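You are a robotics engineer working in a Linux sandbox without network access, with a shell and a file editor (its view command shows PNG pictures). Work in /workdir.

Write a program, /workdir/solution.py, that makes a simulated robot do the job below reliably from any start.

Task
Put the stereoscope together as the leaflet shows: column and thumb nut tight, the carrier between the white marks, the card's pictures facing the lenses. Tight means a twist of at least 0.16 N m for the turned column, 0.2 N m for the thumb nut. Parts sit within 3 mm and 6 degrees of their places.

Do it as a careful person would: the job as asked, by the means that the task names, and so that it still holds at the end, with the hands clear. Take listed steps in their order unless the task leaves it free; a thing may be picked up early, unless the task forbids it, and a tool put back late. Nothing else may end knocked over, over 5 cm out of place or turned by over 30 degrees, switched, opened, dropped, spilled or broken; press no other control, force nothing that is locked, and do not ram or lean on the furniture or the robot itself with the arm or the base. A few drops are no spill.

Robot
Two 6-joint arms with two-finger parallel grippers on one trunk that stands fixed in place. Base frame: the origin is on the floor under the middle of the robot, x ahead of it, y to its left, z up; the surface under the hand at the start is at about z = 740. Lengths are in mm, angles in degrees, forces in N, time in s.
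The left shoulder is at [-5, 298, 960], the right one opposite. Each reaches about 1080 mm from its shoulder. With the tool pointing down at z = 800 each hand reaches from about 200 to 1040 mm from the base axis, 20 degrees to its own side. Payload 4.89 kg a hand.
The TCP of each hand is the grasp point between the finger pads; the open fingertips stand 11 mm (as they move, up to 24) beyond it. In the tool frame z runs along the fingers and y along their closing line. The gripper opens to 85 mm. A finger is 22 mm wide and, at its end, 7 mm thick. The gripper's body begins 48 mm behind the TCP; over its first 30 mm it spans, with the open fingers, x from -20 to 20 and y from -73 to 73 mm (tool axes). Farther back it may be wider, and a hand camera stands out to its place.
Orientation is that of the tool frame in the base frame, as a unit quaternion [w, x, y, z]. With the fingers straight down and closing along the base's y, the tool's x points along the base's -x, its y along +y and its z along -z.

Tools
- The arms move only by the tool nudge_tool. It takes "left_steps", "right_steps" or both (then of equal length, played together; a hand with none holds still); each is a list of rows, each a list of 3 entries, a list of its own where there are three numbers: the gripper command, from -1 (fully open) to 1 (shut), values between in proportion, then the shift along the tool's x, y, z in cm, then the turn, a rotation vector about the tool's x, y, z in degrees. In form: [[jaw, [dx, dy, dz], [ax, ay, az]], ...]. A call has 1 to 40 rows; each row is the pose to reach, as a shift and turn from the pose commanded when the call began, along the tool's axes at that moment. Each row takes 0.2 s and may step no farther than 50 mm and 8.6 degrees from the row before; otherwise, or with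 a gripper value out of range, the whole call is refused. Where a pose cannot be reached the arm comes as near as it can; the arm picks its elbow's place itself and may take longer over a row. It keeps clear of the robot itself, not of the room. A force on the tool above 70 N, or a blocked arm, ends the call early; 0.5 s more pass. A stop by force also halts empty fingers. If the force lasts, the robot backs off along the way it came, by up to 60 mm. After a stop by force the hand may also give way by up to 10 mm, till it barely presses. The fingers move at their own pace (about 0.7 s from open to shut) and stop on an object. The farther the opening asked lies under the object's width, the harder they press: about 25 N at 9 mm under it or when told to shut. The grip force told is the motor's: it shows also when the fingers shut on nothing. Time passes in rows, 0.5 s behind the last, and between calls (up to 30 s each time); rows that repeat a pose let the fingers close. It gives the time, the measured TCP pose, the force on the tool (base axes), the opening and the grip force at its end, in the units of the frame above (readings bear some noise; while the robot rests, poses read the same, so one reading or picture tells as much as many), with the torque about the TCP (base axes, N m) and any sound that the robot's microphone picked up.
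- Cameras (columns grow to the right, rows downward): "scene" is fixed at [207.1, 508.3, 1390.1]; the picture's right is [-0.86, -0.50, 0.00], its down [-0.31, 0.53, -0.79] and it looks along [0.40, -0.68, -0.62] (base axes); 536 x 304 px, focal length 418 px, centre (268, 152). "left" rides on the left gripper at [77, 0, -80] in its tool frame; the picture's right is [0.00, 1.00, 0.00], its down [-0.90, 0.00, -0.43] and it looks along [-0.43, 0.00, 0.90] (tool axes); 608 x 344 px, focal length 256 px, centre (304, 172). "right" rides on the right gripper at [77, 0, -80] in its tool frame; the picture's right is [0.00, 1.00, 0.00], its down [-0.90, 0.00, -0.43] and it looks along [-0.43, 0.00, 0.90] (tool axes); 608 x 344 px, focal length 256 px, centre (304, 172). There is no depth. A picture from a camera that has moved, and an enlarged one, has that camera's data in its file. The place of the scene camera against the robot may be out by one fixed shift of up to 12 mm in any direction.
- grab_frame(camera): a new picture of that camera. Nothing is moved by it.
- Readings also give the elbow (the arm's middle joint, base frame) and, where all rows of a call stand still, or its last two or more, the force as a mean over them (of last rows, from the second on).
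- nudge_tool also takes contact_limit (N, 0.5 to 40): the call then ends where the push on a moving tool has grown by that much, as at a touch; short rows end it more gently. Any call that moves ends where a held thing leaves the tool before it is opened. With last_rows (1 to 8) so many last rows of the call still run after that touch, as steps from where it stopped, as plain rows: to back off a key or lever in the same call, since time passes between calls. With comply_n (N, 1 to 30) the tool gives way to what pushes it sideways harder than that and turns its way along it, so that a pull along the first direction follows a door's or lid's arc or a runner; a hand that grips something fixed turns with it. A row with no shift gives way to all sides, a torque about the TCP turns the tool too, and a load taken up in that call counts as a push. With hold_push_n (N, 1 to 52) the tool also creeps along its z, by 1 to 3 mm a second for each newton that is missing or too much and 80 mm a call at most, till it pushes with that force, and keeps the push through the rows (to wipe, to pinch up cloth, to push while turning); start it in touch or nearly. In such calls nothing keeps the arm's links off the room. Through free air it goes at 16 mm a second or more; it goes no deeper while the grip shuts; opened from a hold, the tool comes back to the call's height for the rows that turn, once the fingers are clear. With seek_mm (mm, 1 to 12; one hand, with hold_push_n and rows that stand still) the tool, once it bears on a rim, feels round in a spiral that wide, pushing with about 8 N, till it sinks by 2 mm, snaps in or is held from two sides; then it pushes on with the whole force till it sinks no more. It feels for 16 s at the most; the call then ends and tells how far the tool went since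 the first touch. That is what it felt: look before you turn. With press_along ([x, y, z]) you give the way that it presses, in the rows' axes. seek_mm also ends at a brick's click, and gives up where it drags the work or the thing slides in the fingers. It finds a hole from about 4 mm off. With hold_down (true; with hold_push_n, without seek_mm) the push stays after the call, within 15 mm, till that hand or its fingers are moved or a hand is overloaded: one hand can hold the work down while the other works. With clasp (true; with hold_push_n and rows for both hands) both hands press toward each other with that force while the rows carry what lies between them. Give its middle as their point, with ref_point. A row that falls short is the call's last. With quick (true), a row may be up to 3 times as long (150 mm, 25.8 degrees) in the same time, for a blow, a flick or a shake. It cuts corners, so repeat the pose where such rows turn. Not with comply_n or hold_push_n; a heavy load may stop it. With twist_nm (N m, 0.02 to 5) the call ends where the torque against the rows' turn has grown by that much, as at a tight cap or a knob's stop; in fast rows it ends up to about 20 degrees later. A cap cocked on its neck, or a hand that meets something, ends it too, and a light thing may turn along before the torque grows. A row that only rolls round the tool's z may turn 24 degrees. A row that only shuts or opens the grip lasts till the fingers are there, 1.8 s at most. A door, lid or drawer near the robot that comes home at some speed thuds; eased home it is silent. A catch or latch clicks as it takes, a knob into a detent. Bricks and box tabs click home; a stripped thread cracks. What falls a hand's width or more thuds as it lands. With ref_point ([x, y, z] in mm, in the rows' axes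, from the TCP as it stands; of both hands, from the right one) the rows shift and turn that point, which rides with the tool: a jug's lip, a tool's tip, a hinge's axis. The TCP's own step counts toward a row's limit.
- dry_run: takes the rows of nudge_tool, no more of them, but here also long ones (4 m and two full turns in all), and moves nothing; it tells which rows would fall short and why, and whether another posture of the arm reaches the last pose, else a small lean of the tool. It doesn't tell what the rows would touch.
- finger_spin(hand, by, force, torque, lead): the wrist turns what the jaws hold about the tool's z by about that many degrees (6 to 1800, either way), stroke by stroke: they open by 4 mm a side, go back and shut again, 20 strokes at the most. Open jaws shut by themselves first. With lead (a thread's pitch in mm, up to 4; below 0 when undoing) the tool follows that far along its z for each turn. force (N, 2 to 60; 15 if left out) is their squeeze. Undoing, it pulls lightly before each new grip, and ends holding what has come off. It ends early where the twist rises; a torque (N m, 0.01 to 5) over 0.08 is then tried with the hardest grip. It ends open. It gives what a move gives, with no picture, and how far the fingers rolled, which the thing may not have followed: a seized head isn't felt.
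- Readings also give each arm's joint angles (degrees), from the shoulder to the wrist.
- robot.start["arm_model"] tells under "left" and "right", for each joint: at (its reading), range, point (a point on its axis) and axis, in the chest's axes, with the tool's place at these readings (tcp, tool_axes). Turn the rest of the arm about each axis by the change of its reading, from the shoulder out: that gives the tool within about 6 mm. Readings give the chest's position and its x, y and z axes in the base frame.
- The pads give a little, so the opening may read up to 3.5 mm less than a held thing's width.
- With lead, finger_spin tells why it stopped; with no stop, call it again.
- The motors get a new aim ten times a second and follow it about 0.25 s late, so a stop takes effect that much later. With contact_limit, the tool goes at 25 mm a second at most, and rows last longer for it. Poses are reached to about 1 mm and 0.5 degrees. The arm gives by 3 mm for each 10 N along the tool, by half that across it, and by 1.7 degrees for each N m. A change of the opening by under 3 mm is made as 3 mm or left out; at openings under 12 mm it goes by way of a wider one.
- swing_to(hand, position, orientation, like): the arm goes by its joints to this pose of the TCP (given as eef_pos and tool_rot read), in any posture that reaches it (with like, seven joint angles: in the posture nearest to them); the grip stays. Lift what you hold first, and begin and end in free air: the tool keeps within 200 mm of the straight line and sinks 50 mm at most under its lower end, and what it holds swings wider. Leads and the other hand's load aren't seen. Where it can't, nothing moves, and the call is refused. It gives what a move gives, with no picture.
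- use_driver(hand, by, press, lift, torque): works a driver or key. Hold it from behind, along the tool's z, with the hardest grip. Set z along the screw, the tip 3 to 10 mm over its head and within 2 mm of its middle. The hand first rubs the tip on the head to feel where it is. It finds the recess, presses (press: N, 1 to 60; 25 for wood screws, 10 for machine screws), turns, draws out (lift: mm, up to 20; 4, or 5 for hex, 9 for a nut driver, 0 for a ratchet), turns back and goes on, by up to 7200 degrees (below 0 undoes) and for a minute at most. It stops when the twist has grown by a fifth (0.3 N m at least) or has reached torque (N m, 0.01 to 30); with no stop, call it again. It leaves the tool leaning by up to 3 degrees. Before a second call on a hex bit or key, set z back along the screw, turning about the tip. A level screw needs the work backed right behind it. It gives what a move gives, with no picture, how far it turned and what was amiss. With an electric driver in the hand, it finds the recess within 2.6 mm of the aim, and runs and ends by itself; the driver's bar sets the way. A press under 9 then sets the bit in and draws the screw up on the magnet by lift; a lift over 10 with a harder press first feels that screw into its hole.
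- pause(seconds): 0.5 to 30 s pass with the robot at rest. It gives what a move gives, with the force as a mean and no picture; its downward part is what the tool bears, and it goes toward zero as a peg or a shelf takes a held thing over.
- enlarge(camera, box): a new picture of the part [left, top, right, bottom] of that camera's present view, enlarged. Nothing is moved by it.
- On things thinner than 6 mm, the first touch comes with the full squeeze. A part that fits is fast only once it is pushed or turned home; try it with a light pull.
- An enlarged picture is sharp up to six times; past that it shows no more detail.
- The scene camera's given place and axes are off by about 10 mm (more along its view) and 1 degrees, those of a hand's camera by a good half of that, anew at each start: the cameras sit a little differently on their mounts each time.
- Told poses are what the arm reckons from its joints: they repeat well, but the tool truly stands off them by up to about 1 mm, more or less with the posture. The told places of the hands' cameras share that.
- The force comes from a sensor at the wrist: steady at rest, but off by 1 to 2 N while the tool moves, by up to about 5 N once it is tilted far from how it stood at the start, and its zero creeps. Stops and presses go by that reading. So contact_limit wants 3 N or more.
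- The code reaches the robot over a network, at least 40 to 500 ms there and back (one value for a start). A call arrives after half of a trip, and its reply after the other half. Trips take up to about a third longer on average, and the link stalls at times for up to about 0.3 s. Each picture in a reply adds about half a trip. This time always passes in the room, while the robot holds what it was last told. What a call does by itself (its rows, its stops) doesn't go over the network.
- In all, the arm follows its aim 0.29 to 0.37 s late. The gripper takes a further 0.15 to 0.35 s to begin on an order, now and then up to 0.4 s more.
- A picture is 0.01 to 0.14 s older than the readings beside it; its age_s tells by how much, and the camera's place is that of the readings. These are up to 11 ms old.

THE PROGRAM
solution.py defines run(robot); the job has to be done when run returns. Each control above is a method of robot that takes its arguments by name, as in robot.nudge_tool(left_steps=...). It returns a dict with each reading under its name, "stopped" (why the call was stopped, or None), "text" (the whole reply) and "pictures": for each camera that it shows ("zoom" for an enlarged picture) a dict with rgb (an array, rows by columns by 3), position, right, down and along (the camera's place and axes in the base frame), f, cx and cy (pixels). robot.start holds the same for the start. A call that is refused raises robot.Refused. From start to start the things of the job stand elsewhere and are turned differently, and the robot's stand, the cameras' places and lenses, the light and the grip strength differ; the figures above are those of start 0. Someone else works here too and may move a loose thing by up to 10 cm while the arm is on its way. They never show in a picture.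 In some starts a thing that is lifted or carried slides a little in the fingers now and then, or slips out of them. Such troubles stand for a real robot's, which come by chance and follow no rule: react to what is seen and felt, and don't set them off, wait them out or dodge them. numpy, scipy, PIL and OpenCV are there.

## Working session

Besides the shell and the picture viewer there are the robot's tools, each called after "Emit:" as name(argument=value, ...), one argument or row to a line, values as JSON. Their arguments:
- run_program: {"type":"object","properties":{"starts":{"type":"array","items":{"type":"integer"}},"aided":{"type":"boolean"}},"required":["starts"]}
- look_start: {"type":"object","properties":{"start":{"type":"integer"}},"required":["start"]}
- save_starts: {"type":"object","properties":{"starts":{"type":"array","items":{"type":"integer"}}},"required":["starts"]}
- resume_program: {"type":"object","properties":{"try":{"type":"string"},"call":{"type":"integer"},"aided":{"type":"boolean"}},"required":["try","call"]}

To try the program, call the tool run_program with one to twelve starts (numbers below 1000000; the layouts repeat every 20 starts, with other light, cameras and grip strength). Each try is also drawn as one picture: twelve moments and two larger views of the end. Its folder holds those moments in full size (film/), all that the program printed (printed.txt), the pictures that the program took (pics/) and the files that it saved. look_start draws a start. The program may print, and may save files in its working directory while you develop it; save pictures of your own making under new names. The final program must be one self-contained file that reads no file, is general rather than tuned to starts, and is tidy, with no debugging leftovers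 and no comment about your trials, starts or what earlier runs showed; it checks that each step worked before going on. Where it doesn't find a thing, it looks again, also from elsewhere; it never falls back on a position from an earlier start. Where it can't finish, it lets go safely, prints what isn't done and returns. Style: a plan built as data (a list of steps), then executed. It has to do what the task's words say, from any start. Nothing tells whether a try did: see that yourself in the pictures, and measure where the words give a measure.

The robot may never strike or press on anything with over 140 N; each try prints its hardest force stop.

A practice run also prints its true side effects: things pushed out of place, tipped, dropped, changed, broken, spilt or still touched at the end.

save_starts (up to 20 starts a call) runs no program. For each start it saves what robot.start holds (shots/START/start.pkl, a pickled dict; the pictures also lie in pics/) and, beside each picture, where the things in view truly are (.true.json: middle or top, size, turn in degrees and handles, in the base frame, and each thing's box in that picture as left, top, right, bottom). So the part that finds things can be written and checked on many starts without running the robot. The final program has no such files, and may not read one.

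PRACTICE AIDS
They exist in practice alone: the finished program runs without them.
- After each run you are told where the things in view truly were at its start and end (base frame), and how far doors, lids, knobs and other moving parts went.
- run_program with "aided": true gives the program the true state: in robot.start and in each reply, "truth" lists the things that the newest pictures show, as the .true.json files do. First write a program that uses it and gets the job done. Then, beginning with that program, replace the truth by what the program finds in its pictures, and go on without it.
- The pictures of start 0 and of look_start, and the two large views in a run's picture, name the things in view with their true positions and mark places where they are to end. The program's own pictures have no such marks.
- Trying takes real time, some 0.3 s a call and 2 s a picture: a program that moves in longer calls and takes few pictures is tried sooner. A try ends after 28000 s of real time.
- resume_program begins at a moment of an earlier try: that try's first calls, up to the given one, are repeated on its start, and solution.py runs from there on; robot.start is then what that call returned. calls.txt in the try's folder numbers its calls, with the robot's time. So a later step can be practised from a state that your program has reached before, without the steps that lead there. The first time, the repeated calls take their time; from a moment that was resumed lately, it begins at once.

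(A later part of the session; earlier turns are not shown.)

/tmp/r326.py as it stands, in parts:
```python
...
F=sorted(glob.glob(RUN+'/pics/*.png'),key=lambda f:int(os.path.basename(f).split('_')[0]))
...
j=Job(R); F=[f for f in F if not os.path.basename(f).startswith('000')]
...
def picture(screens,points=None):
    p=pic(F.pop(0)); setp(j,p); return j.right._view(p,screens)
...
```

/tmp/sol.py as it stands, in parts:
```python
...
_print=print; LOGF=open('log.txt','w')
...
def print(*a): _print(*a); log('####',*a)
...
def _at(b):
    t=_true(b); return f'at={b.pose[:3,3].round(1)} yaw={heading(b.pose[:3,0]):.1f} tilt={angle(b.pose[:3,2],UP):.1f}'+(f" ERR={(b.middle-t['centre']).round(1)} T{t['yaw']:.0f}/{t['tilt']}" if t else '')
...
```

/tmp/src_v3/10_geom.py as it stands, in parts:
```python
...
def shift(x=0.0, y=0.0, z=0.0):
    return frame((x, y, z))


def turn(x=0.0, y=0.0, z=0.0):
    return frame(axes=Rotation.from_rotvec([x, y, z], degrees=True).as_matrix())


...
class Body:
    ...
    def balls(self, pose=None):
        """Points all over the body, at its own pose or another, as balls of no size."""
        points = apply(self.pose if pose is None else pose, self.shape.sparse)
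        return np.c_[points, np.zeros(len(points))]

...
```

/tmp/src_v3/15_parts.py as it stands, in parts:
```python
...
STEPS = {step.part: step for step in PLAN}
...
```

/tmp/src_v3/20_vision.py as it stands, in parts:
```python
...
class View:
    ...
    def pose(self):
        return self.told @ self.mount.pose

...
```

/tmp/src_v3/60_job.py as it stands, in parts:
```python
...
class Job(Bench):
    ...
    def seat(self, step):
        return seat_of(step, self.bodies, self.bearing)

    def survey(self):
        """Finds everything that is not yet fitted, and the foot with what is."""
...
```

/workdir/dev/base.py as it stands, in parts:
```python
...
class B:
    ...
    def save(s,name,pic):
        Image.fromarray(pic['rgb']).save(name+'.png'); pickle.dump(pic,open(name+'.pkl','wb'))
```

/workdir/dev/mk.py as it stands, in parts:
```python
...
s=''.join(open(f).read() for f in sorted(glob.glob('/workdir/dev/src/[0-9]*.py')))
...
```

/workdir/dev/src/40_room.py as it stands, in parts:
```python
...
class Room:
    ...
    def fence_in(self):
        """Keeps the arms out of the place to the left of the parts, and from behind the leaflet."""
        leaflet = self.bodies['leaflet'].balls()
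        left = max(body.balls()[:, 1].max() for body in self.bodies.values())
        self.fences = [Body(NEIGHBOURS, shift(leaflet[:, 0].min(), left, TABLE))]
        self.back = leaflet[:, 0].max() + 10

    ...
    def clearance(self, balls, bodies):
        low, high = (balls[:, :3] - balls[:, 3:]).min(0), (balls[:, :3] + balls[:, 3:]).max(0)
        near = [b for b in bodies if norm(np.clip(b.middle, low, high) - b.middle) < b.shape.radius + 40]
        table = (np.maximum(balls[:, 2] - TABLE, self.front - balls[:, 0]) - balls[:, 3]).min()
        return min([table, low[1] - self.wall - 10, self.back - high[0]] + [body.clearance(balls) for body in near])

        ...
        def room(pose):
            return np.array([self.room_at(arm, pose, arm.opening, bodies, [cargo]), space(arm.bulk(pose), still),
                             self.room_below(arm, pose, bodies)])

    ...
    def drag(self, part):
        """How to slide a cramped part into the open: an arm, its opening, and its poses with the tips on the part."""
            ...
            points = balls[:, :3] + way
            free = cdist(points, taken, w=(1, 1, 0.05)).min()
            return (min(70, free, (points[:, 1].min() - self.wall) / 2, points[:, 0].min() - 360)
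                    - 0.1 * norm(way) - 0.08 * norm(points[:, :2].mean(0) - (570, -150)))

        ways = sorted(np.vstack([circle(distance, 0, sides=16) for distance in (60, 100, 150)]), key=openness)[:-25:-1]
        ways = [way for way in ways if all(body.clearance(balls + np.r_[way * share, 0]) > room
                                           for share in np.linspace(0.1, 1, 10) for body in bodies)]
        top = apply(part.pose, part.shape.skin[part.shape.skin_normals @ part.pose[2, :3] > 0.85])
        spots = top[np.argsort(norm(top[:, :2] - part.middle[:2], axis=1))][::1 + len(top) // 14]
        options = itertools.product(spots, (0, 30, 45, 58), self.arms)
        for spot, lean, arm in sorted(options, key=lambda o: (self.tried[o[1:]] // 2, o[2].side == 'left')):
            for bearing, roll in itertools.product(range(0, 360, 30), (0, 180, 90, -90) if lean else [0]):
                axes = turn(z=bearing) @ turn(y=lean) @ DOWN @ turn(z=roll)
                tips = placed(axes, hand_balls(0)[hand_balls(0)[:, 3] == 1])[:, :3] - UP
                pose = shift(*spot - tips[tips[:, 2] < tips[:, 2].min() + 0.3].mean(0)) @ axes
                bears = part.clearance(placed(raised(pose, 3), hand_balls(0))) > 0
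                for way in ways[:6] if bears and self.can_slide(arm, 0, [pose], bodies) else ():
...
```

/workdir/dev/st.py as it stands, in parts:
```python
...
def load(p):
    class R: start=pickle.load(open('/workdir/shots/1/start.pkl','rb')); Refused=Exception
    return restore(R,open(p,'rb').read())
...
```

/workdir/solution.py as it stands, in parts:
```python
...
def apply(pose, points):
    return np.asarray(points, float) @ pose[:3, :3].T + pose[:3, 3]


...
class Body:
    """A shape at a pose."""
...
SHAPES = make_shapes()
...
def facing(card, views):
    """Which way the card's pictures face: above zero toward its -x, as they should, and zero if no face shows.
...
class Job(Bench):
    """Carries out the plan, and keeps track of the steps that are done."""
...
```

```bash
cd /workdir; f=$(grep -l "326" /tmp/*.py dev/*.py 2>/dev/null | xargs ls -t | head -1); echo $f; cat $f | head -60; sed -n 82,122p dev/src/60_job.py; ls runs/055_start247/pics | grep png | tr '\n' ' '; grep -n "def stages" -A22 dev/src/60_job.py; grep -n "^def best_find" -A30 dev/src/30_search.py; grep -n "^def is_askew" -A8 dev/src/*.py; grep -n "^def standing" -A8 dev/src/*.py
```

```text
/tmp/r326.py
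exec(open('/workdir/dev/st.py').read())
import json
S=sys.argv[1]; RUN=glob.glob(f'/workdir/runs/0[45]*_start{S}')[-1]
class R: start=pickle.load(open('/workdir/shots/326/start.pkl','rb')); Refused=Exception
F=sorted(glob.glob(RUN+'/pics/*.png'),key=lambda f:int(os.path.basename(f).split('_')[0]))
def pic(f):
    p=json.load(open(f[:-4]+'.json')); p['rgb']=np.array(Image.open(f).convert('RGB')); return p
def setp(j,p):
    ax=Rotation.from_matrix(np.c_[p['right'],p['down'],p['along']]).as_matrix(); t=frame(p['position'],ax)@inv(CAMERA)
    q=Rotation.from_matrix(t[:3,:3]).as_quat(); j.link.readings.update(right_eef_pos=t[:3,3].tolist(),right_tool_rot=[q[3],*q[:3]])
j=Job(R); F=[f for f in F if not os.path.basename(f).startswith('000')]
def travel(*a):
    if not F: raise SystemExit
    setp(j,pic(F[0]))
j.travel=travel
j.right.set_fingers=lambda o:j.link.readings.update(right_opening=o)
def picture(screens,points=None):
    p=pic(F.pop(0)); setp(j,p); return j.right._view(p,screens)
j.right.picture=picture
for i in range(int(sys.argv[2])):
    try: j.survey(); break
    except Trouble as e: _print(e)
_print({k:_at(b) for k,b in j.bodies.items()})
        poses += [self.seat(STEPS[name])] if name == self.handled else []
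        find = unmoved = best_find([Body(SHAPES[kind], pose, kind) for pose in poses], views, allowed, 0.1)
        if scan and (name == self.handled or not find.sure):
            groups = [candidates([scan.places(kind, rest)], views, allowed)
                      for rest in range(kind == 'card', len(rests(kind)))]
            find = max(find, best_find(itertools.chain(*groups), views, allowed), key=lambda f: f.rank)
        moved = not unmoved.likely or apart(find.body.pose, unmoved.body.pose) > 5
        if scan and earlier and kind in HOLDS and (moved or name == self.handled):
            find = self.find_fallen(earlier, find, views, known, allowed)
        if not (find.likely if scan else find.sure):
            return False
        if is_flat_card(kind, find.body.pose):
            find.body = read_card(find.body, views, (earlier or find.body).pose)
        body = self.bodies[name] = replace(find.body, pose=straightened(kind, find.body.pose))
        if name == 'foot' and earlier and apart(body.pose, earlier.pose) > 3:
            self.move_along(fitted, shift(*(body.pose - earlier.pose)[:2, 3]))
        if name == 'foot' and 'rail' in fitted:
            self.follow_rail(views)
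        return True

    def find_fallen(self, part, find, views, known, allowed):
        """Looks closely where a part was last, and where it now seems to be: it may lie on or against other things."""
        if find.sure and find.edges > (0.65 if min(b.clearance(find.body.balls()) for b in known) > 15 else 0.77):
            return find
        props = [body for body in self.bodies.values() if body is not part]
        tops = [body.pose[2, 3] + top for body in known if (top := dict(holder=16, rail=12).get(body.kind))]

        def borne(body):
            points = body.balls()
            rests_on_table = points[:, 2].min() < TABLE + 2 and not is_askew(body.kind, body.pose)
            return (rests_on_table or min(prop.clearance(points) for prop in props) < 6) and allowed(body)

        best, seeming = Find(None), [find.body] if find.likely else []
        for spot in [part] + [body for body in seeming if apart(body.pose, part.pose) > 60]:
            middle, close = spot.middle[:2], []
            with contextlib.suppress(Trouble), self.room.wary():
                close = self.look_round(self.right, circle(part.shape.radius + 20, TABLE + 30, *middle), 4, margin=60)
            for view in close:
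                view.screens[:-1] = known
            close += sorted(views, key=lambda view: norm(view.pixels(spot.middle) - view.centre))[:4]
            scans = [Scan(close, middle - 170, middle + 170, floor, known) for floor in [TABLE] + tops]
000_left.png 000_right.png 000_scene.png 005_zoom.png 007_zoom.png 011_right.png 013_right.png 016_right.png 018_right.png 020_right.png 023_right.png 025_right.png 028_right.png 031_zoom.png 034_zoom.png 038_zoom.png 042_zoom.png 047_zoom.png 060_zoom.png 062_zoom.png 065_zoom.png 067_zoom.png 071_zoom.png 074_zoom.png 077_zoom.png 084_zoom.png 086_zoom.png 107_zoom.png 110_zoom.png 112_zoom.png 114_zoom.png 118_zoom.png 120_zoom.png 123_zoom.png 130_right.png 132_right.png 134_right.png 137_right.png 139_right.png 141_right.png 143_right.png 145_right.png 148_zoom.png 150_zoom.png 152_zoom.png 154_zoom.png 158_right.png 160_right.png 162_right.png 164_right.png 166_right.png 169_right.png 171_right.png 173_right.png 177_right.png 179_right.png 181_right.png 183_right.png 185_right.png 187_right.png 189_right.png 192_right.png 196_right.png 198_right.png 200_right.png 202_right.png 204_right.png 206_right.png 208_right.png 210_right.png 214_right.png 216_right.png 218_right.png 220_right.png 222_right.png 224_right.png 226_right.png 228_right.png 232_right.png 234_right.png 236_right.png 238_right.png 240_right.png 242_right.png 244_right.png 246_right.png 249_zoom.png 251_zoom.png 253_zoom.png 255_zoom.png 259_right.png 261_right.png 263_right.png 265_right.png 267_right.png 269_right.png 271_right.png 273_right.png 277_right.png 279_right.png 281_right.png 283_right.png 285_right.png 287_right.png 289_right.png 291_right.png 295_right.png 297_right.png 299_right.png 301_right.png 303_right.png 305_right.png 307_right.png 309_right.png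 313_right.png 315_right.png 317_right.png 319_right.png 321_right.png 323_right.png 325_right.png 327_right.png 331_right.png 333_right.png 335_right.png 337_right.png 339_right.png 341_right.png 343_right.png 345_right.png 349_right.png 351_right.png 353_right.png 355_right.png 357_right.png 359_right.png 361_right.png 363_right.png 367_right.png 369_right.png 371_right.png 373_right.png 375_right.png 377_right.png 379_right.png 381_right.png 385_right.png 387_right.png 389_right.png 391_right.png 393_right.png 395_right.png 397_right.png 399_right.png 403_right.png 405_right.png 407_right.png 409_right.png 411_right.png 413_right.png 415_right.png 417_right.png 258:    def stages(self, step):
259-        """Poses to which the step's part can be brought now, and from which it takes the fewest moves to its seat."""
260-        part, others = self.bodies[step.part], self.room.others(self.bodies[step.part])
261-        seats = [self.seat(step)]
262-        places = [p for p in self.room.stands(part) if self.room.grasp(part, seats, step.rise, others, start=p)]
263-        if not places:
264-            raise Trouble(f'no way was found to bring the {part.kind} to its place')
265-        places += [place @ tilt for place in places for tilt in TIPPED.get(part.kind, ())]
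266-        ground = self.room.open_ground(part)
267-        lying = [ground @ turn(z=yaw) @ rest for rest in rests(part.kind)[1:] for yaw in range(0, 360, 45)]
268-        for _ in range(2):
269-            if self.room.grasp(part, places, 30, others, fitting=False):
270-                break
271-            places = [p for p in lying if self.room.grasp(part, places, 30, others, fitting=False, start=p)]
272-        return places
273-
274-    def restage(self, step):
275-        """Moves a part that lies badly, or out of the right arm's reach, toward where it can be taken for fitting.
276-
277-        If no hand can get round it, it is slid into the open, or a flat card to the table's edge.
278-        """
279-        part, places = self.bodies[step.part], self.stages(step)
280-
227:def best_find(bodies, views, allowed, bias=0.0, eager=True):
228-    """Examines bodies one by one. If eager it stops at the first that is sure; else it works on the best ones."""
229-    finds = []
230-    for body in filter(allowed, bodies):
231-        find = examine(body, views, standing(body), 15 if body.kind == 'leaflet' else 5, bias)
232-        finds += [find] if allowed(find.body) else []
233-        if eager and finds and finds[-1].sure:
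234-            break
235-    for find in [] if eager else sorted(finds, key=lambda f: -f.rating)[:3]:
236-        while not any(other.sure for other in finds):
237-            tilts = [turned(find.body, *way) for way in np.vstack([np.zeros(3), circle(4, 0, sides=4)])]
238-            better = max((examine(body, views, FREE, 5, 0.1) for body in tilts), key=lambda f: f.rating)
239-            if better.rating < find.rating + 0.02 or not allowed(better.body):
240-                break
241-            finds.append(find := better)
242-    return max(finds, key=lambda f: f.rank, default=Find(None))
243-
244-
dev/src/30_search.py:48:def is_askew(kind, pose):
dev/src/30_search.py-49-    return angle(floor_under(kind, pose)[:3, 2], UP) > 6
dev/src/30_search.py-50-
dev/src/30_search.py-51-
dev/src/30_search.py-52-@functools.cache
dev/src/30_search.py-53-def levels(kind):
dev/src/30_search.py-54-    """The heights at which a part usually stands: on the table, in the holder and at its place."""
dev/src/30_search.py-55-    return np.array([TABLE] + [TABLE + slot[2] for slot in SLOTS.get(kind, ())]
dev/src/30_search.py-56-                    + [seat_height(name) for name in STEPS if name.split()[0] == kind])
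dev/src/30_search.py:69:def standing(body):
dev/src/30_search.py-70-    """How far the pose of a loose thing may differ from the expected one."""
dev/src/30_search.py-71-    if is_askew(body.kind, body.pose):
dev/src/30_search.py-72-        return FREE
dev/src/30_search.py-73-    return LEANING if body.kind in SLOTS or body.pose[2, 2] < 0.99 else STANDING
dev/src/30_search.py-74-
dev/src/30_search.py-75-
dev/src/30_search.py-76-@functools.cache
dev/src/30_search.py-77-def stencil(kind, posture):
```

```bash
cd /workdir; python3 - <<'E'
from PIL import Image
ims=[Image.open(f'runs/055_start247/pics/{n}_zoom.png').convert('RGB') for n in (148,150,152,154)]
w=max(i.width for i in ims); h=max(i.height for i in ims); m=Image.new('RGB',(2*w,2*h))
for k,i in enumerate(ims): m.paste(i.point(lambda v:min(255,int(255*(v/255)**0.65))),(k%2*w,k//2*h))
m.save('/tmp/m247.png')
E
sed -i 's/^def travel(\*a):/def travel(*a):/' /tmp/r326.py
cat > /tmp/r247.py <<'E'
src=open('/tmp/r326.py').read().split('for i in range(int')[0].replace("sys.argv[1]","'247'").replace('shots/326','shots/7')
exec(src)
j.survey()
F[:]=[f for f in F if int(os.path.basename(f).split('_')[0])>=130]
B=j.bodies; B['column'].pose=j.seat(STEPS['column']); j.done=[STEPS['column']]; j.handled='rail'
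B['rail'].pose=shift(760,-339,740)@turn(z=100)
def lr(arm,points,count,earlier=(),margin=12.0):
    out=[]
    while F and 'zoom' in F[0] and len(out)<count: out.append(j.picture(arm))
    return out
j.look_round=lr
j.survey(); p=B['rail']
_print(_at(p),p.pose.round(2),p.middle,[(n,round(b.clearance(p.balls()),1)) for n,b in B.items() if n!='rail'],j.room.wall)
pickle.dump({n:(b.kind,b.pose) for n,b in B.items()},open('/tmp/b247.pkl','wb'))
E
timeout 100 python3 /tmp/r247.py 2>&1 | tail -12
```

```text
at=[ 756.8 -349.   748.5] yaw=109.0 tilt=35.0 [[  -0.33   -0.77    0.54  756.8 ]
 [   0.95   -0.27    0.19 -349.04]
 [  -0.      0.57    0.82  748.46]
 [   0.      0.      0.      1.  ]] [ 759.51 -337.51  757.45] [('foot', 40.0), ('holder', np.float64(2.8)), ('leaflet', 40.0), ('hood', 40.0), ('nut', 40.0), ('column', 40.0), ('carrier', 40.0), ('board', 40.0), ('fin', 40.0), ('card', np.float64(15.9)), ('lens 1', 40.0), ('lens 2', 40.0)] -578.0
```

View /tmp/m247.png

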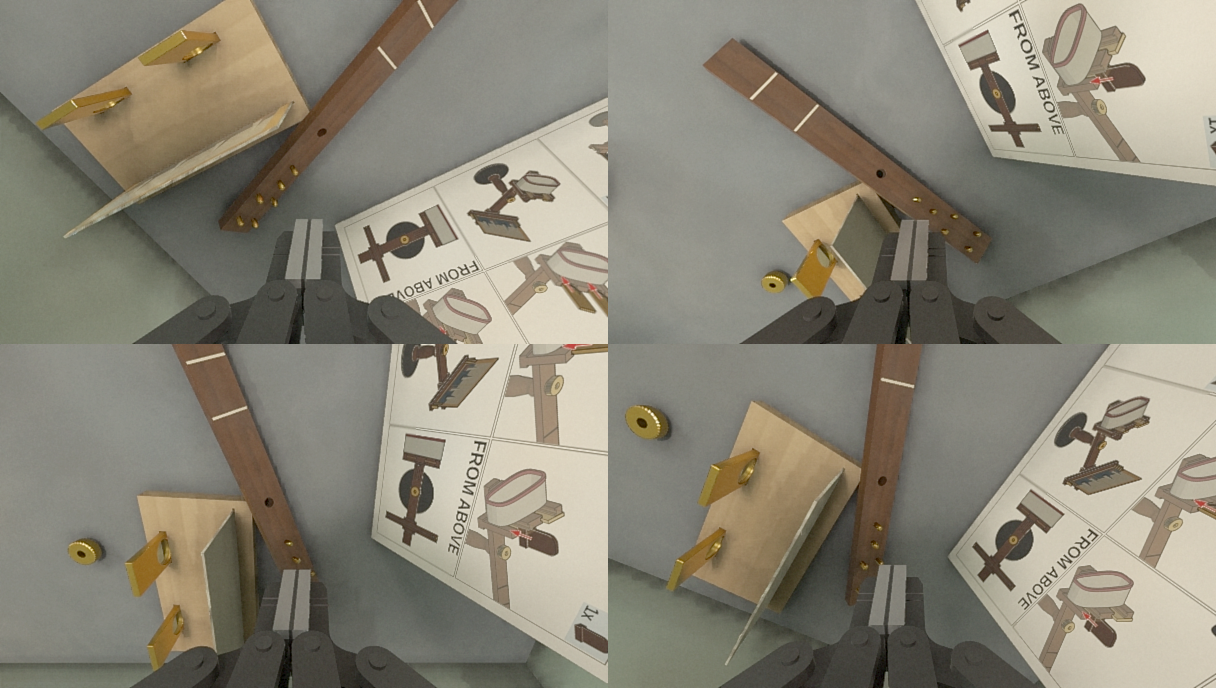

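```bash
cd /workdir; python3 - <<'E'
f='dev/src/40_room.py'; s=open(f).read()
a='''        top = apply(part.pose, part.shape.skin[part.shape.skin_normals @ part.pose[2, :3] > 0.85])
'''
b='''        facing = part.shape.skin_normals @ part.pose[2, :3]
        top = apply(part.pose, part.shape.skin[facing > min(0.85, facing.max() - 0.05)])
'''
assert a in s; open(f,'w').write(s.replace(a,b))
E
python3 dev/mk.py final; grep -n "def slide" -A24 dev/src/50_bench.py
cat > /tmp/q2.py <<'E'
import pickle,sys,runpy,numpy as np,types,time
G=runpy.run_path('/workdir/solution.py'); globals().update(G)
st=pickle.load(open('/workdir/shots/7/start.pkl','rb'))
j=Job(types.SimpleNamespace(start=st)); B=j.bodies
for n,(k,p) in pickle.load(open('/tmp/b247.pkl','rb')).items(): B[n]=Body(SHAPES[k],p,k)
j.room.wall=-578; j.room.front=260; j.room.fence_in(); p=B['rail']
for i in range(3):
  try:
    t=time.time(); a,o,ps=j.room.drag(p); print(a.side,o,[q[:3,3].round() for q in ps],ps[0][:3,2].round(2),time.time()-t)
  except Trouble as e: print(e)
E
timeout 60 python3 /tmp/q2.py
```

```text
230:    def slide(self, part, arm, opening, way):
231-        """Presses the fingertips on a part at the first pose of a way, and slides it along the others.
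232-
233-        The card is looked at once more, as the fingertips cannot tell it from the table.
234-        """
235-        touch = way[0]
236-        arm.set_fingers(opening)
237-        self.travel(arm, [raised(touch, 12) @ shift(z=-Room.HOVER)])
238-        if part.kind == 'card':
239-            confirm(replace(part), [self.picture(arm, sights(part)).without(part)], standing(part), 10)
240-        arm.move(between(arm.pose, raised(touch, 12), 10), contact_limit=5)
241-        if not arm.play(between(arm.pose, raised(touch, -6), 1.5), contact_limit=3)['stopped']:
242-            raise Trouble('the fingertips met nothing to slide')
243-        poses = [pose @ inv(touch) @ arm.pose for a, b in zip(way, way[1:]) for pose in between(a, b, 4, 2)]
244-        arm.move([arm.pose] * 2 + poses, hold_push_n=6, press_along=(-UP @ arm.pose[:3, :3]).tolist())
245-        part.pose = way[-1] @ inv(touch) @ part.pose
246-        self.lift(arm, 15)
247-
248-    def let_go(self, arm):
249-        """Frees a hand after a mishap. What it still holds goes back onto the table, by touch alone if need be."""
250-        if arm.load and arm.holds():
251-            place = origin = arm.load.origin
252-            if floor_under(arm.load.body.kind, origin)[2, 3] > TABLE + 3:
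253-                place = min(self.room.stands(arm.load.body), key=lambda pose: gap(pose, origin)[1], default=origin)
254-            with contextlib.suppress(Trouble):
right 0 [array([ 768., -334.,  781.]), array([ 780., -275.,  781.])] [-0.43 -0.25 -0.87] 0.49697184562683105
right 0 [array([ 768., -334.,  781.]), array([ 780., -275.,  781.])] [-0.43 -0.25 -0.87] 0.48781347274780273
right 0 [array([ 769., -391.,  789.]), array([ 788., -293.,  789.])] [ 0.  0. -1.] 0.8252441883087158
```

```bash
cd /workdir; for d in runs/055_* runs/053_*; do echo $d $(ls -l --time-style=+%T -tr $d/pics | awk 'NR==2{a=$6} END{print a,$6}') $(stat -c %y $d/film.png | cut -c12-19); done; nproc; uptime; python3 -m pyflakes solution.py 2>&1 | head; awk 'length>120' solution.py | wc -l
```

```text
runs/055_start230 00:00:00 00:00:00 00:00:00
runs/055_start231 00:00:00 00:00:00 00:00:00
runs/055_start233 00:00:00 00:00:00 00:00:00
runs/055_start235 00:00:00 00:00:00 00:00:00
runs/055_start237 00:00:00 00:00:00 00:00:00
runs/055_start242 00:00:00 00:00:00 00:00:00
runs/055_start243 00:00:00 00:00:00 00:00:00
runs/055_start246 00:00:00 00:00:00 00:00:00
runs/055_start247 00:00:00 00:00:00 00:00:00
runs/055_start249 00:00:00 00:00:00 00:00:00
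runs/053_start208 00:00:00 00:00:00 00:00:00
runs/053_start212 00:00:00 00:00:00 00:00:00
runs/053_start213 00:00:00 00:00:00 00:00:00
runs/053_start214 00:00:00 00:00:00 00:00:00
runs/053_start215 00:00:00 00:00:00 00:00:00
runs/053_start216 00:00:00 00:00:00 00:00:00
runs/053_start218 00:00:00 00:00:00 00:00:00
runs/053_start219 00:00:00 00:00:00 00:00:00
runs/053_start224 00:00:00 00:00:00 00:00:00
runs/053_start228 00:00:00 00:00:00 00:00:00
runs/053_start326 00:00:00 00:00:00 00:00:00
runs/053_start357 00:00:00 00:00:00 00:00:00
2
 11:37:18 up 23:20,  0 users,  load average: 0.58, 0.56, 0.73
python3.13: No module named pyflakes
0
```

Emit:
run_program(
  starts=[257,267,254,261,278],
  aided=false,
)

```text
start 257: the program ran to its end; ended at 872 s after 345 calls; force stops 0; side effects: none; picture: runs/057_start257/film.png
truly, at the start (base frame, mm): iron foot middle [644.0, -289.0, 759.0], turned -86.0 degrees; slide rail middle [816.0, -264.0, 751.0], turned -89.0 degrees; eye hood middle [523.0, -100.0, 771.0], turned 2.0 degrees; lens board middle [495.0, -308.0, 777.0], turned -129.0 degrees; framed lens middle [666.0, -509.0, 779.0], turned 5.0 degrees; framed lens middle [674.0, -599.0, 779.0], turned 5.0 degrees; dividing fin middle [646.0, -117.0, 770.0], turned 71.0 degrees; card carrier middle [730.0, 43.0, 769.0], turned 64.0 degrees; stereo card middle [740.0, -548.0, 790.0], turned 5.0 degrees; turned column middle [580.0, -405.0, 799.0], turned -114.0 degrees; thumb nut middle [600.0, -527.0, 747.0], turned -124.0 degrees; new wheel middle [605.0, 225.0, 764.0], turned -90.0 degrees; peg board middle [680.0, 225.0, 752.0], turned -90.0 degrees; corroded wheel middle [755.0, 225.0, 764.0], turned -90.0 degrees; slotted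 holder middle [705.0, -551.0, 748.0], turned -85.0 degrees
truly, at the end (base frame, mm): iron foot middle [644.0, -290.0, 759.0], turned -86.0 degrees; slide rail middle [636.0, -296.0, 871.0], turned -145.0 degrees; eye hood middle [742.0, -222.0, 903.0], turned -145.0 degrees; lens board middle [713.0, -241.0, 909.0], turned -144.0 degrees; framed lens middle [731.0, -266.0, 925.0], turned 36.0 degrees; framed lens middle [695.0, -216.0, 925.0], turned 35.0 degrees; dividing fin middle [688.0, -260.0, 902.0], turned 35.0 degrees; card carrier middle [562.0, -348.0, 889.0], turned 35.0 degrees; stereo card middle [563.0, -349.0, 929.0], turned -145.0 degrees; turned column middle [644.0, -290.0, 825.0], turned 65.0 degrees; thumb nut middle [644.0, -290.0, 879.0], turned 34.0 degrees; knurled nut middle [660.0, 402.0, 831.0], turned -90.0 degrees; dial bridge middle [660.0, 490.0, 830.0], turned -90.0 degrees; escape wheel middle [651.0, 437.0, 805.0], turned -90.0 degrees; third wheel middle [666.0, 466.0, 798.0], turned -90.0 degrees
The stereoscope is put together.

start 267: the program ran to its end; ended at 2315 s after 911 calls; force stops 0; side effects: none; picture: runs/057_start267/film.png
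truly, at the start (base frame, mm): iron foot middle [467.0, -174.0, 759.0], turned 63.0 degrees; slide rail middle [801.0, -373.0, 751.0], turned 92.0 degrees; eye hood middle [519.0, 59.0, 771.0], turned -134.0 degrees; lens board middle [355.0, -73.0, 777.0], turned 3.0 degrees; framed lens middle [657.0, -396.0, 779.0], turned -3.0 degrees; framed lens middle [652.0, -486.0, 779.0], turned -3.0 degrees; dividing fin middle [531.0, 155.0, 770.0], turned -4.0 degrees; card carrier middle [719.0, -18.0, 769.0], turned 59.0 degrees; stereo card middle [725.0, -445.0, 790.0], turned -3.0 degrees; turned column middle [613.0, -291.0, 756.0], turned -1.0 degrees; thumb nut middle [569.0, -406.0, 747.0], turned -92.0 degrees; corroded wheel middle [705.0, 325.0, 764.0], turned -90.0 degrees; new wheel middle [555.0, 325.0, 764.0], turned -90.0 degrees; peg board middle [630.0, 325.0, 752.0], turned -90.0 degrees; slotted holder middle [690.0, -443.0, 748.0], turned -93.0 degrees; leaflet middle [962.0, -182.0, 873.0], turned -91.0 degrees
truly, at the end (base frame, mm): iron foot middle [467.0, -174.0, 759.0], turned 63.0 degrees; slide rail middle [469.0, -164.0, 871.0], turned 77.0 degrees; eye hood middle [441.0, -289.0, 903.0], turned 77.0 degrees; lens board middle [449.0, -256.0, 909.0], turned -103.0 degrees; framed lens middle [419.0, -249.0, 925.0], turned 77.0 degrees; framed lens middle [479.0, -262.0, 925.0], turned 78.0 degrees; dividing fin middle [456.0, -225.0, 902.0], turned 77.0 degrees; card carrier middle [490.0, -76.0, 889.0], turned 77.0 degrees; stereo card middle [693.0, -163.0, 741.0], turned 176.0 degrees; turned column middle [467.0, -174.0, 825.0], turned -30.0 degrees; thumb nut middle [467.0, -174.0, 879.0], turned 82.0 degrees; knurled nut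 middle [610.0, 502.0, 831.0], turned -90.0 degrees; new wheel middle [555.0, 325.0, 764.0], turned -90.0 degrees; escape wheel middle [601.0, 537.0, 805.0], turned -90.0 degrees; dial bridge middle [610.0, 590.0, 830.0], turned -90.0 degrees; third wheel middle [616.0, 566.0, 798.0], turned -90.0 degrees
board: the right arm was stopped (stopped in row 5 (right hand): the held thing left the tool; the commanded pose is now the measured one)
board: the right arm was stopped (stopped in row 5 (right hand): the held thing left the tool; the commanded pose is now the measured one)
card: the right arm was stopped (stopped in row 10 (right hand): the held thing left the tool; the commanded pose is now the measured one)
Not done: card

start 254: the program ran to its end; ended at 857 s after 374 calls; force stops 0; side effects: none; picture: runs/057_start254/film.png
truly, at the start (base frame, mm): iron foot middle [583.0, -163.0, 759.0], turned -106.0 degrees; slide rail middle [772.0, -257.0, 751.0], turned 88.0 degrees; eye hood middle [547.0, 94.0, 771.0], turned -173.0 degrees; lens board middle [810.0, 144.0, 777.0], turned -142.0 degrees; framed lens middle [634.0, -339.0, 779.0], turned -17.0 degrees; framed lens middle [607.0, -425.0, 779.0], turned -17.0 degrees; dividing fin middle [565.0, -24.0, 770.0], turned -120.0 degrees; card carrier middle [715.0, 51.0, 769.0], turned -7.0 degrees; stereo card middle [688.0, -403.0, 790.0], turned -17.0 degrees; turned column middle [462.0, -187.0, 799.0], turned -60.0 degrees; thumb nut middle [528.0, -369.0, 747.0], turned 35.0 degrees; slotted holder middle [654.0, -392.0, 748.0], turned -107.0 degrees
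truly, at the end (base frame, mm): iron foot middle [583.0, -162.0, 759.0], turned -106.0 degrees; slide rail middle [593.0, -164.0, 871.0], turned -8.0 degrees; eye hood middle [465.0, -147.0, 903.0], turned -7.0 degrees; lens board middle [499.0, -152.0, 909.0], turned 173.0 degrees; framed lens middle [503.0, -122.0, 925.0], turned -7.0 degrees; framed lens middle [495.0, -183.0, 925.0], turned -8.0 degrees; dividing fin middle [530.0, -156.0, 902.0], turned -8.0 degrees; card carrier middle [683.0, -176.0, 889.0], turned -8.0 degrees; stereo card middle [681.0, -175.0, 929.0], turned -8.0 degrees; turned column middle [583.0, -162.0, 825.0], turned 103.0 degrees; thumb nut middle [583.0, -162.0, 879.0], turned -158.0 degrees; new wheel middle [555.0, 325.0, 764.0], turned -90.0 degrees
The stereoscope is put together.

start 261: the program ran to its end; ended at 890 s after 422 calls; force stops 0; side effects: none; picture: runs/057_start261/film.png
truly, at the start (base frame, mm): iron foot middle [572.0, -172.0, 759.0], turned -26.0 degrees; slide rail middle [912.0, -205.0, 751.0], turned -90.0 degrees; eye hood middle [574.0, 179.0, 771.0], turned 109.0 degrees; lens board middle [798.0, -88.0, 777.0], turned -51.0 degrees; framed lens middle [737.0, -399.0, 779.0], turned -11.0 degrees; framed lens middle [719.0, -487.0, 779.0], turned -11.0 degrees; dividing fin middle [748.0, -218.0, 770.0], turned 87.0 degrees; card carrier middle [827.0, 80.0, 769.0], turned -27.0 degrees; stereo card middle [797.0, -457.0, 790.0], turned -11.0 degrees; turned column middle [632.0, -306.0, 799.0], turned -74.0 degrees; thumb nut middle [534.0, -302.0, 747.0], turned -98.0 degrees; new wheel middle [655.0, 325.0, 764.0], turned -90.0 degrees; peg board middle [730.0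, 325.0, 752.0], turned -90.0 degrees; corroded wheel middle [805.0, 325.0, 764.0], turned -90.0 degrees; knurled nut middle [710.0, 502.0, 831.0], turned -90.0 degrees
truly, at the end (base frame, mm): iron foot middle [572.0, -172.0, 759.0], turned -26.0 degrees; slide rail middle [579.0, -178.0, 871.0], turned -44.0 degrees; eye hood middle [487.0, -89.0, 903.0], turned -44.0 degrees; lens board middle [511.0, -113.0, 909.0], turned -44.0 degrees; framed lens middle [533.0, -90.0, 925.0], turned -44.0 degrees; framed lens middle [490.0, -135.0, 925.0], turned -44.0 degrees; dividing fin middle [534.0, -134.0, 902.0], turned -44.0 degrees; card carrier middle [644.0, -241.0, 889.0], turned -44.0 degrees; stereo card middle [644.0, -240.0, 929.0], turned -44.0 degrees; turned column middle [572.0, -172.0, 825.0], turned 124.0 degrees; thumb nut middle [572.0, -172.0, 879.0], turned 3.0 degrees
nut: the nut is not where it was
The stereoscope is put together.

start 278: the program ran to its end; ended at 754 s after 363 calls; force stops 0; side effects: none; picture: runs/057_start278/film.png
truly, at the start (base frame, mm): iron foot middle [698.0, -171.0, 759.0], turned -4.0 degrees; slide rail middle [864.0, -261.0, 751.0], turned -95.0 degrees; eye hood middle [606.0, -7.0, 771.0], turned 45.0 degrees; lens board middle [596.0, 112.0, 777.0], turned -62.0 degrees; framed lens middle [719.0, -392.0, 779.0], turned 1.0 degrees; framed lens middle [720.0, -482.0, 779.0], turned 1.0 degrees; dividing fin middle [694.0, -21.0, 770.0], turned 103.0 degrees; card carrier middle [819.0, 81.0, 769.0], turned 2.0 degrees; stereo card middle [790.0, -436.0, 790.0], turned 1.0 degrees; turned column middle [565.0, -194.0, 756.0], turned -79.0 degrees; thumb nut middle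 [591.0, -378.0, 747.0], turned -62.0 degrees; new wheel middle [655.0, 325.0, 764.0], turned -90.0 degrees; peg board middle [730.0, 325.0, 752.0], turned -90.0 degrees; corroded wheel middle [805.0, 325.0, 764.0], turned -90.0 degrees; slotted holder middle [755.0, -437.0, 748.0], turned -89.0 degrees
truly, at the end (base frame, mm): iron foot middle [698.0, -171.0, 759.0], turned -4.0 degrees; slide rail middle [708.0, -172.0, 871.0], turned -4.0 degrees; eye hood middle [579.0, -163.0, 903.0], turned -4.0 degrees; lens board middle [613.0, -166.0, 909.0], turned -4.0 degrees; framed lens middle [616.0, -135.0, 925.0], turned 176.0 degrees; framed lens middle [610.0, -197.0, 925.0], turned 176.0 degrees; dividing fin middle [645.0, -168.0, 902.0], turned -4.0 degrees; card carrier middle [798.0, -179.0, 889.0], turned -4.0 degrees; stereo card middle [796.0, -178.0, 929.0], turned -4.0 degrees; turned column middle [698.0, -171.0, 825.0], turned -68.0 degrees; thumb nut middle [698.0, -171.0, 879.0], turned 100.0 degrees
The stereoscope is put together.
```

```bash
cd /workdir; cmp solution.py runs/057_start267/solution.py && echo same; tail -3 runs/057_start267/calls.txt
```

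```text
same
909 2307.4 s nudge_tool
910 2309.5 s nudge_tool
911 2314.5 s nudge_tool
```

View /workdir/runs/057_start267/film.png

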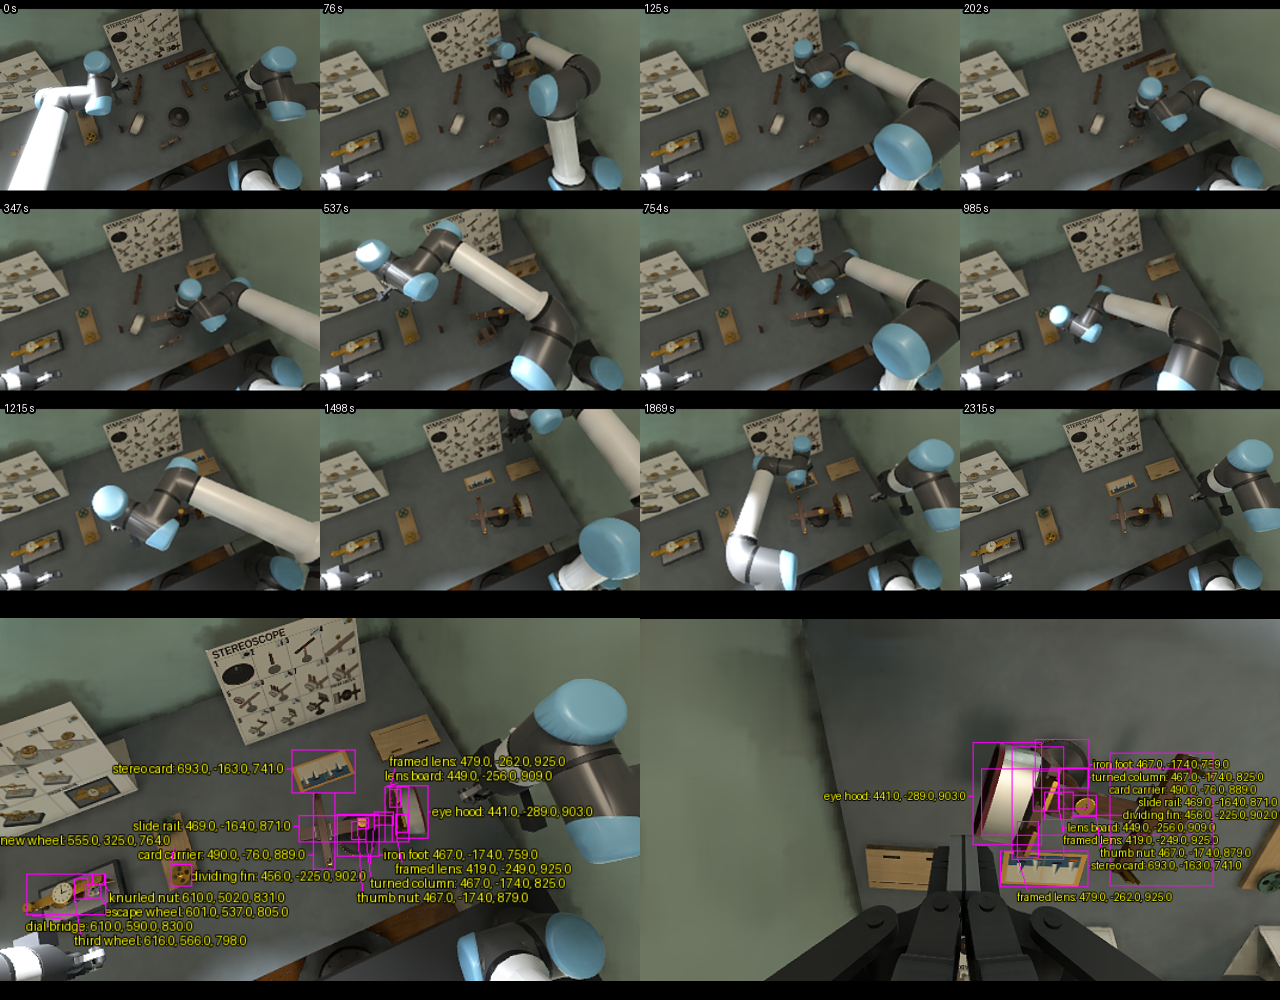

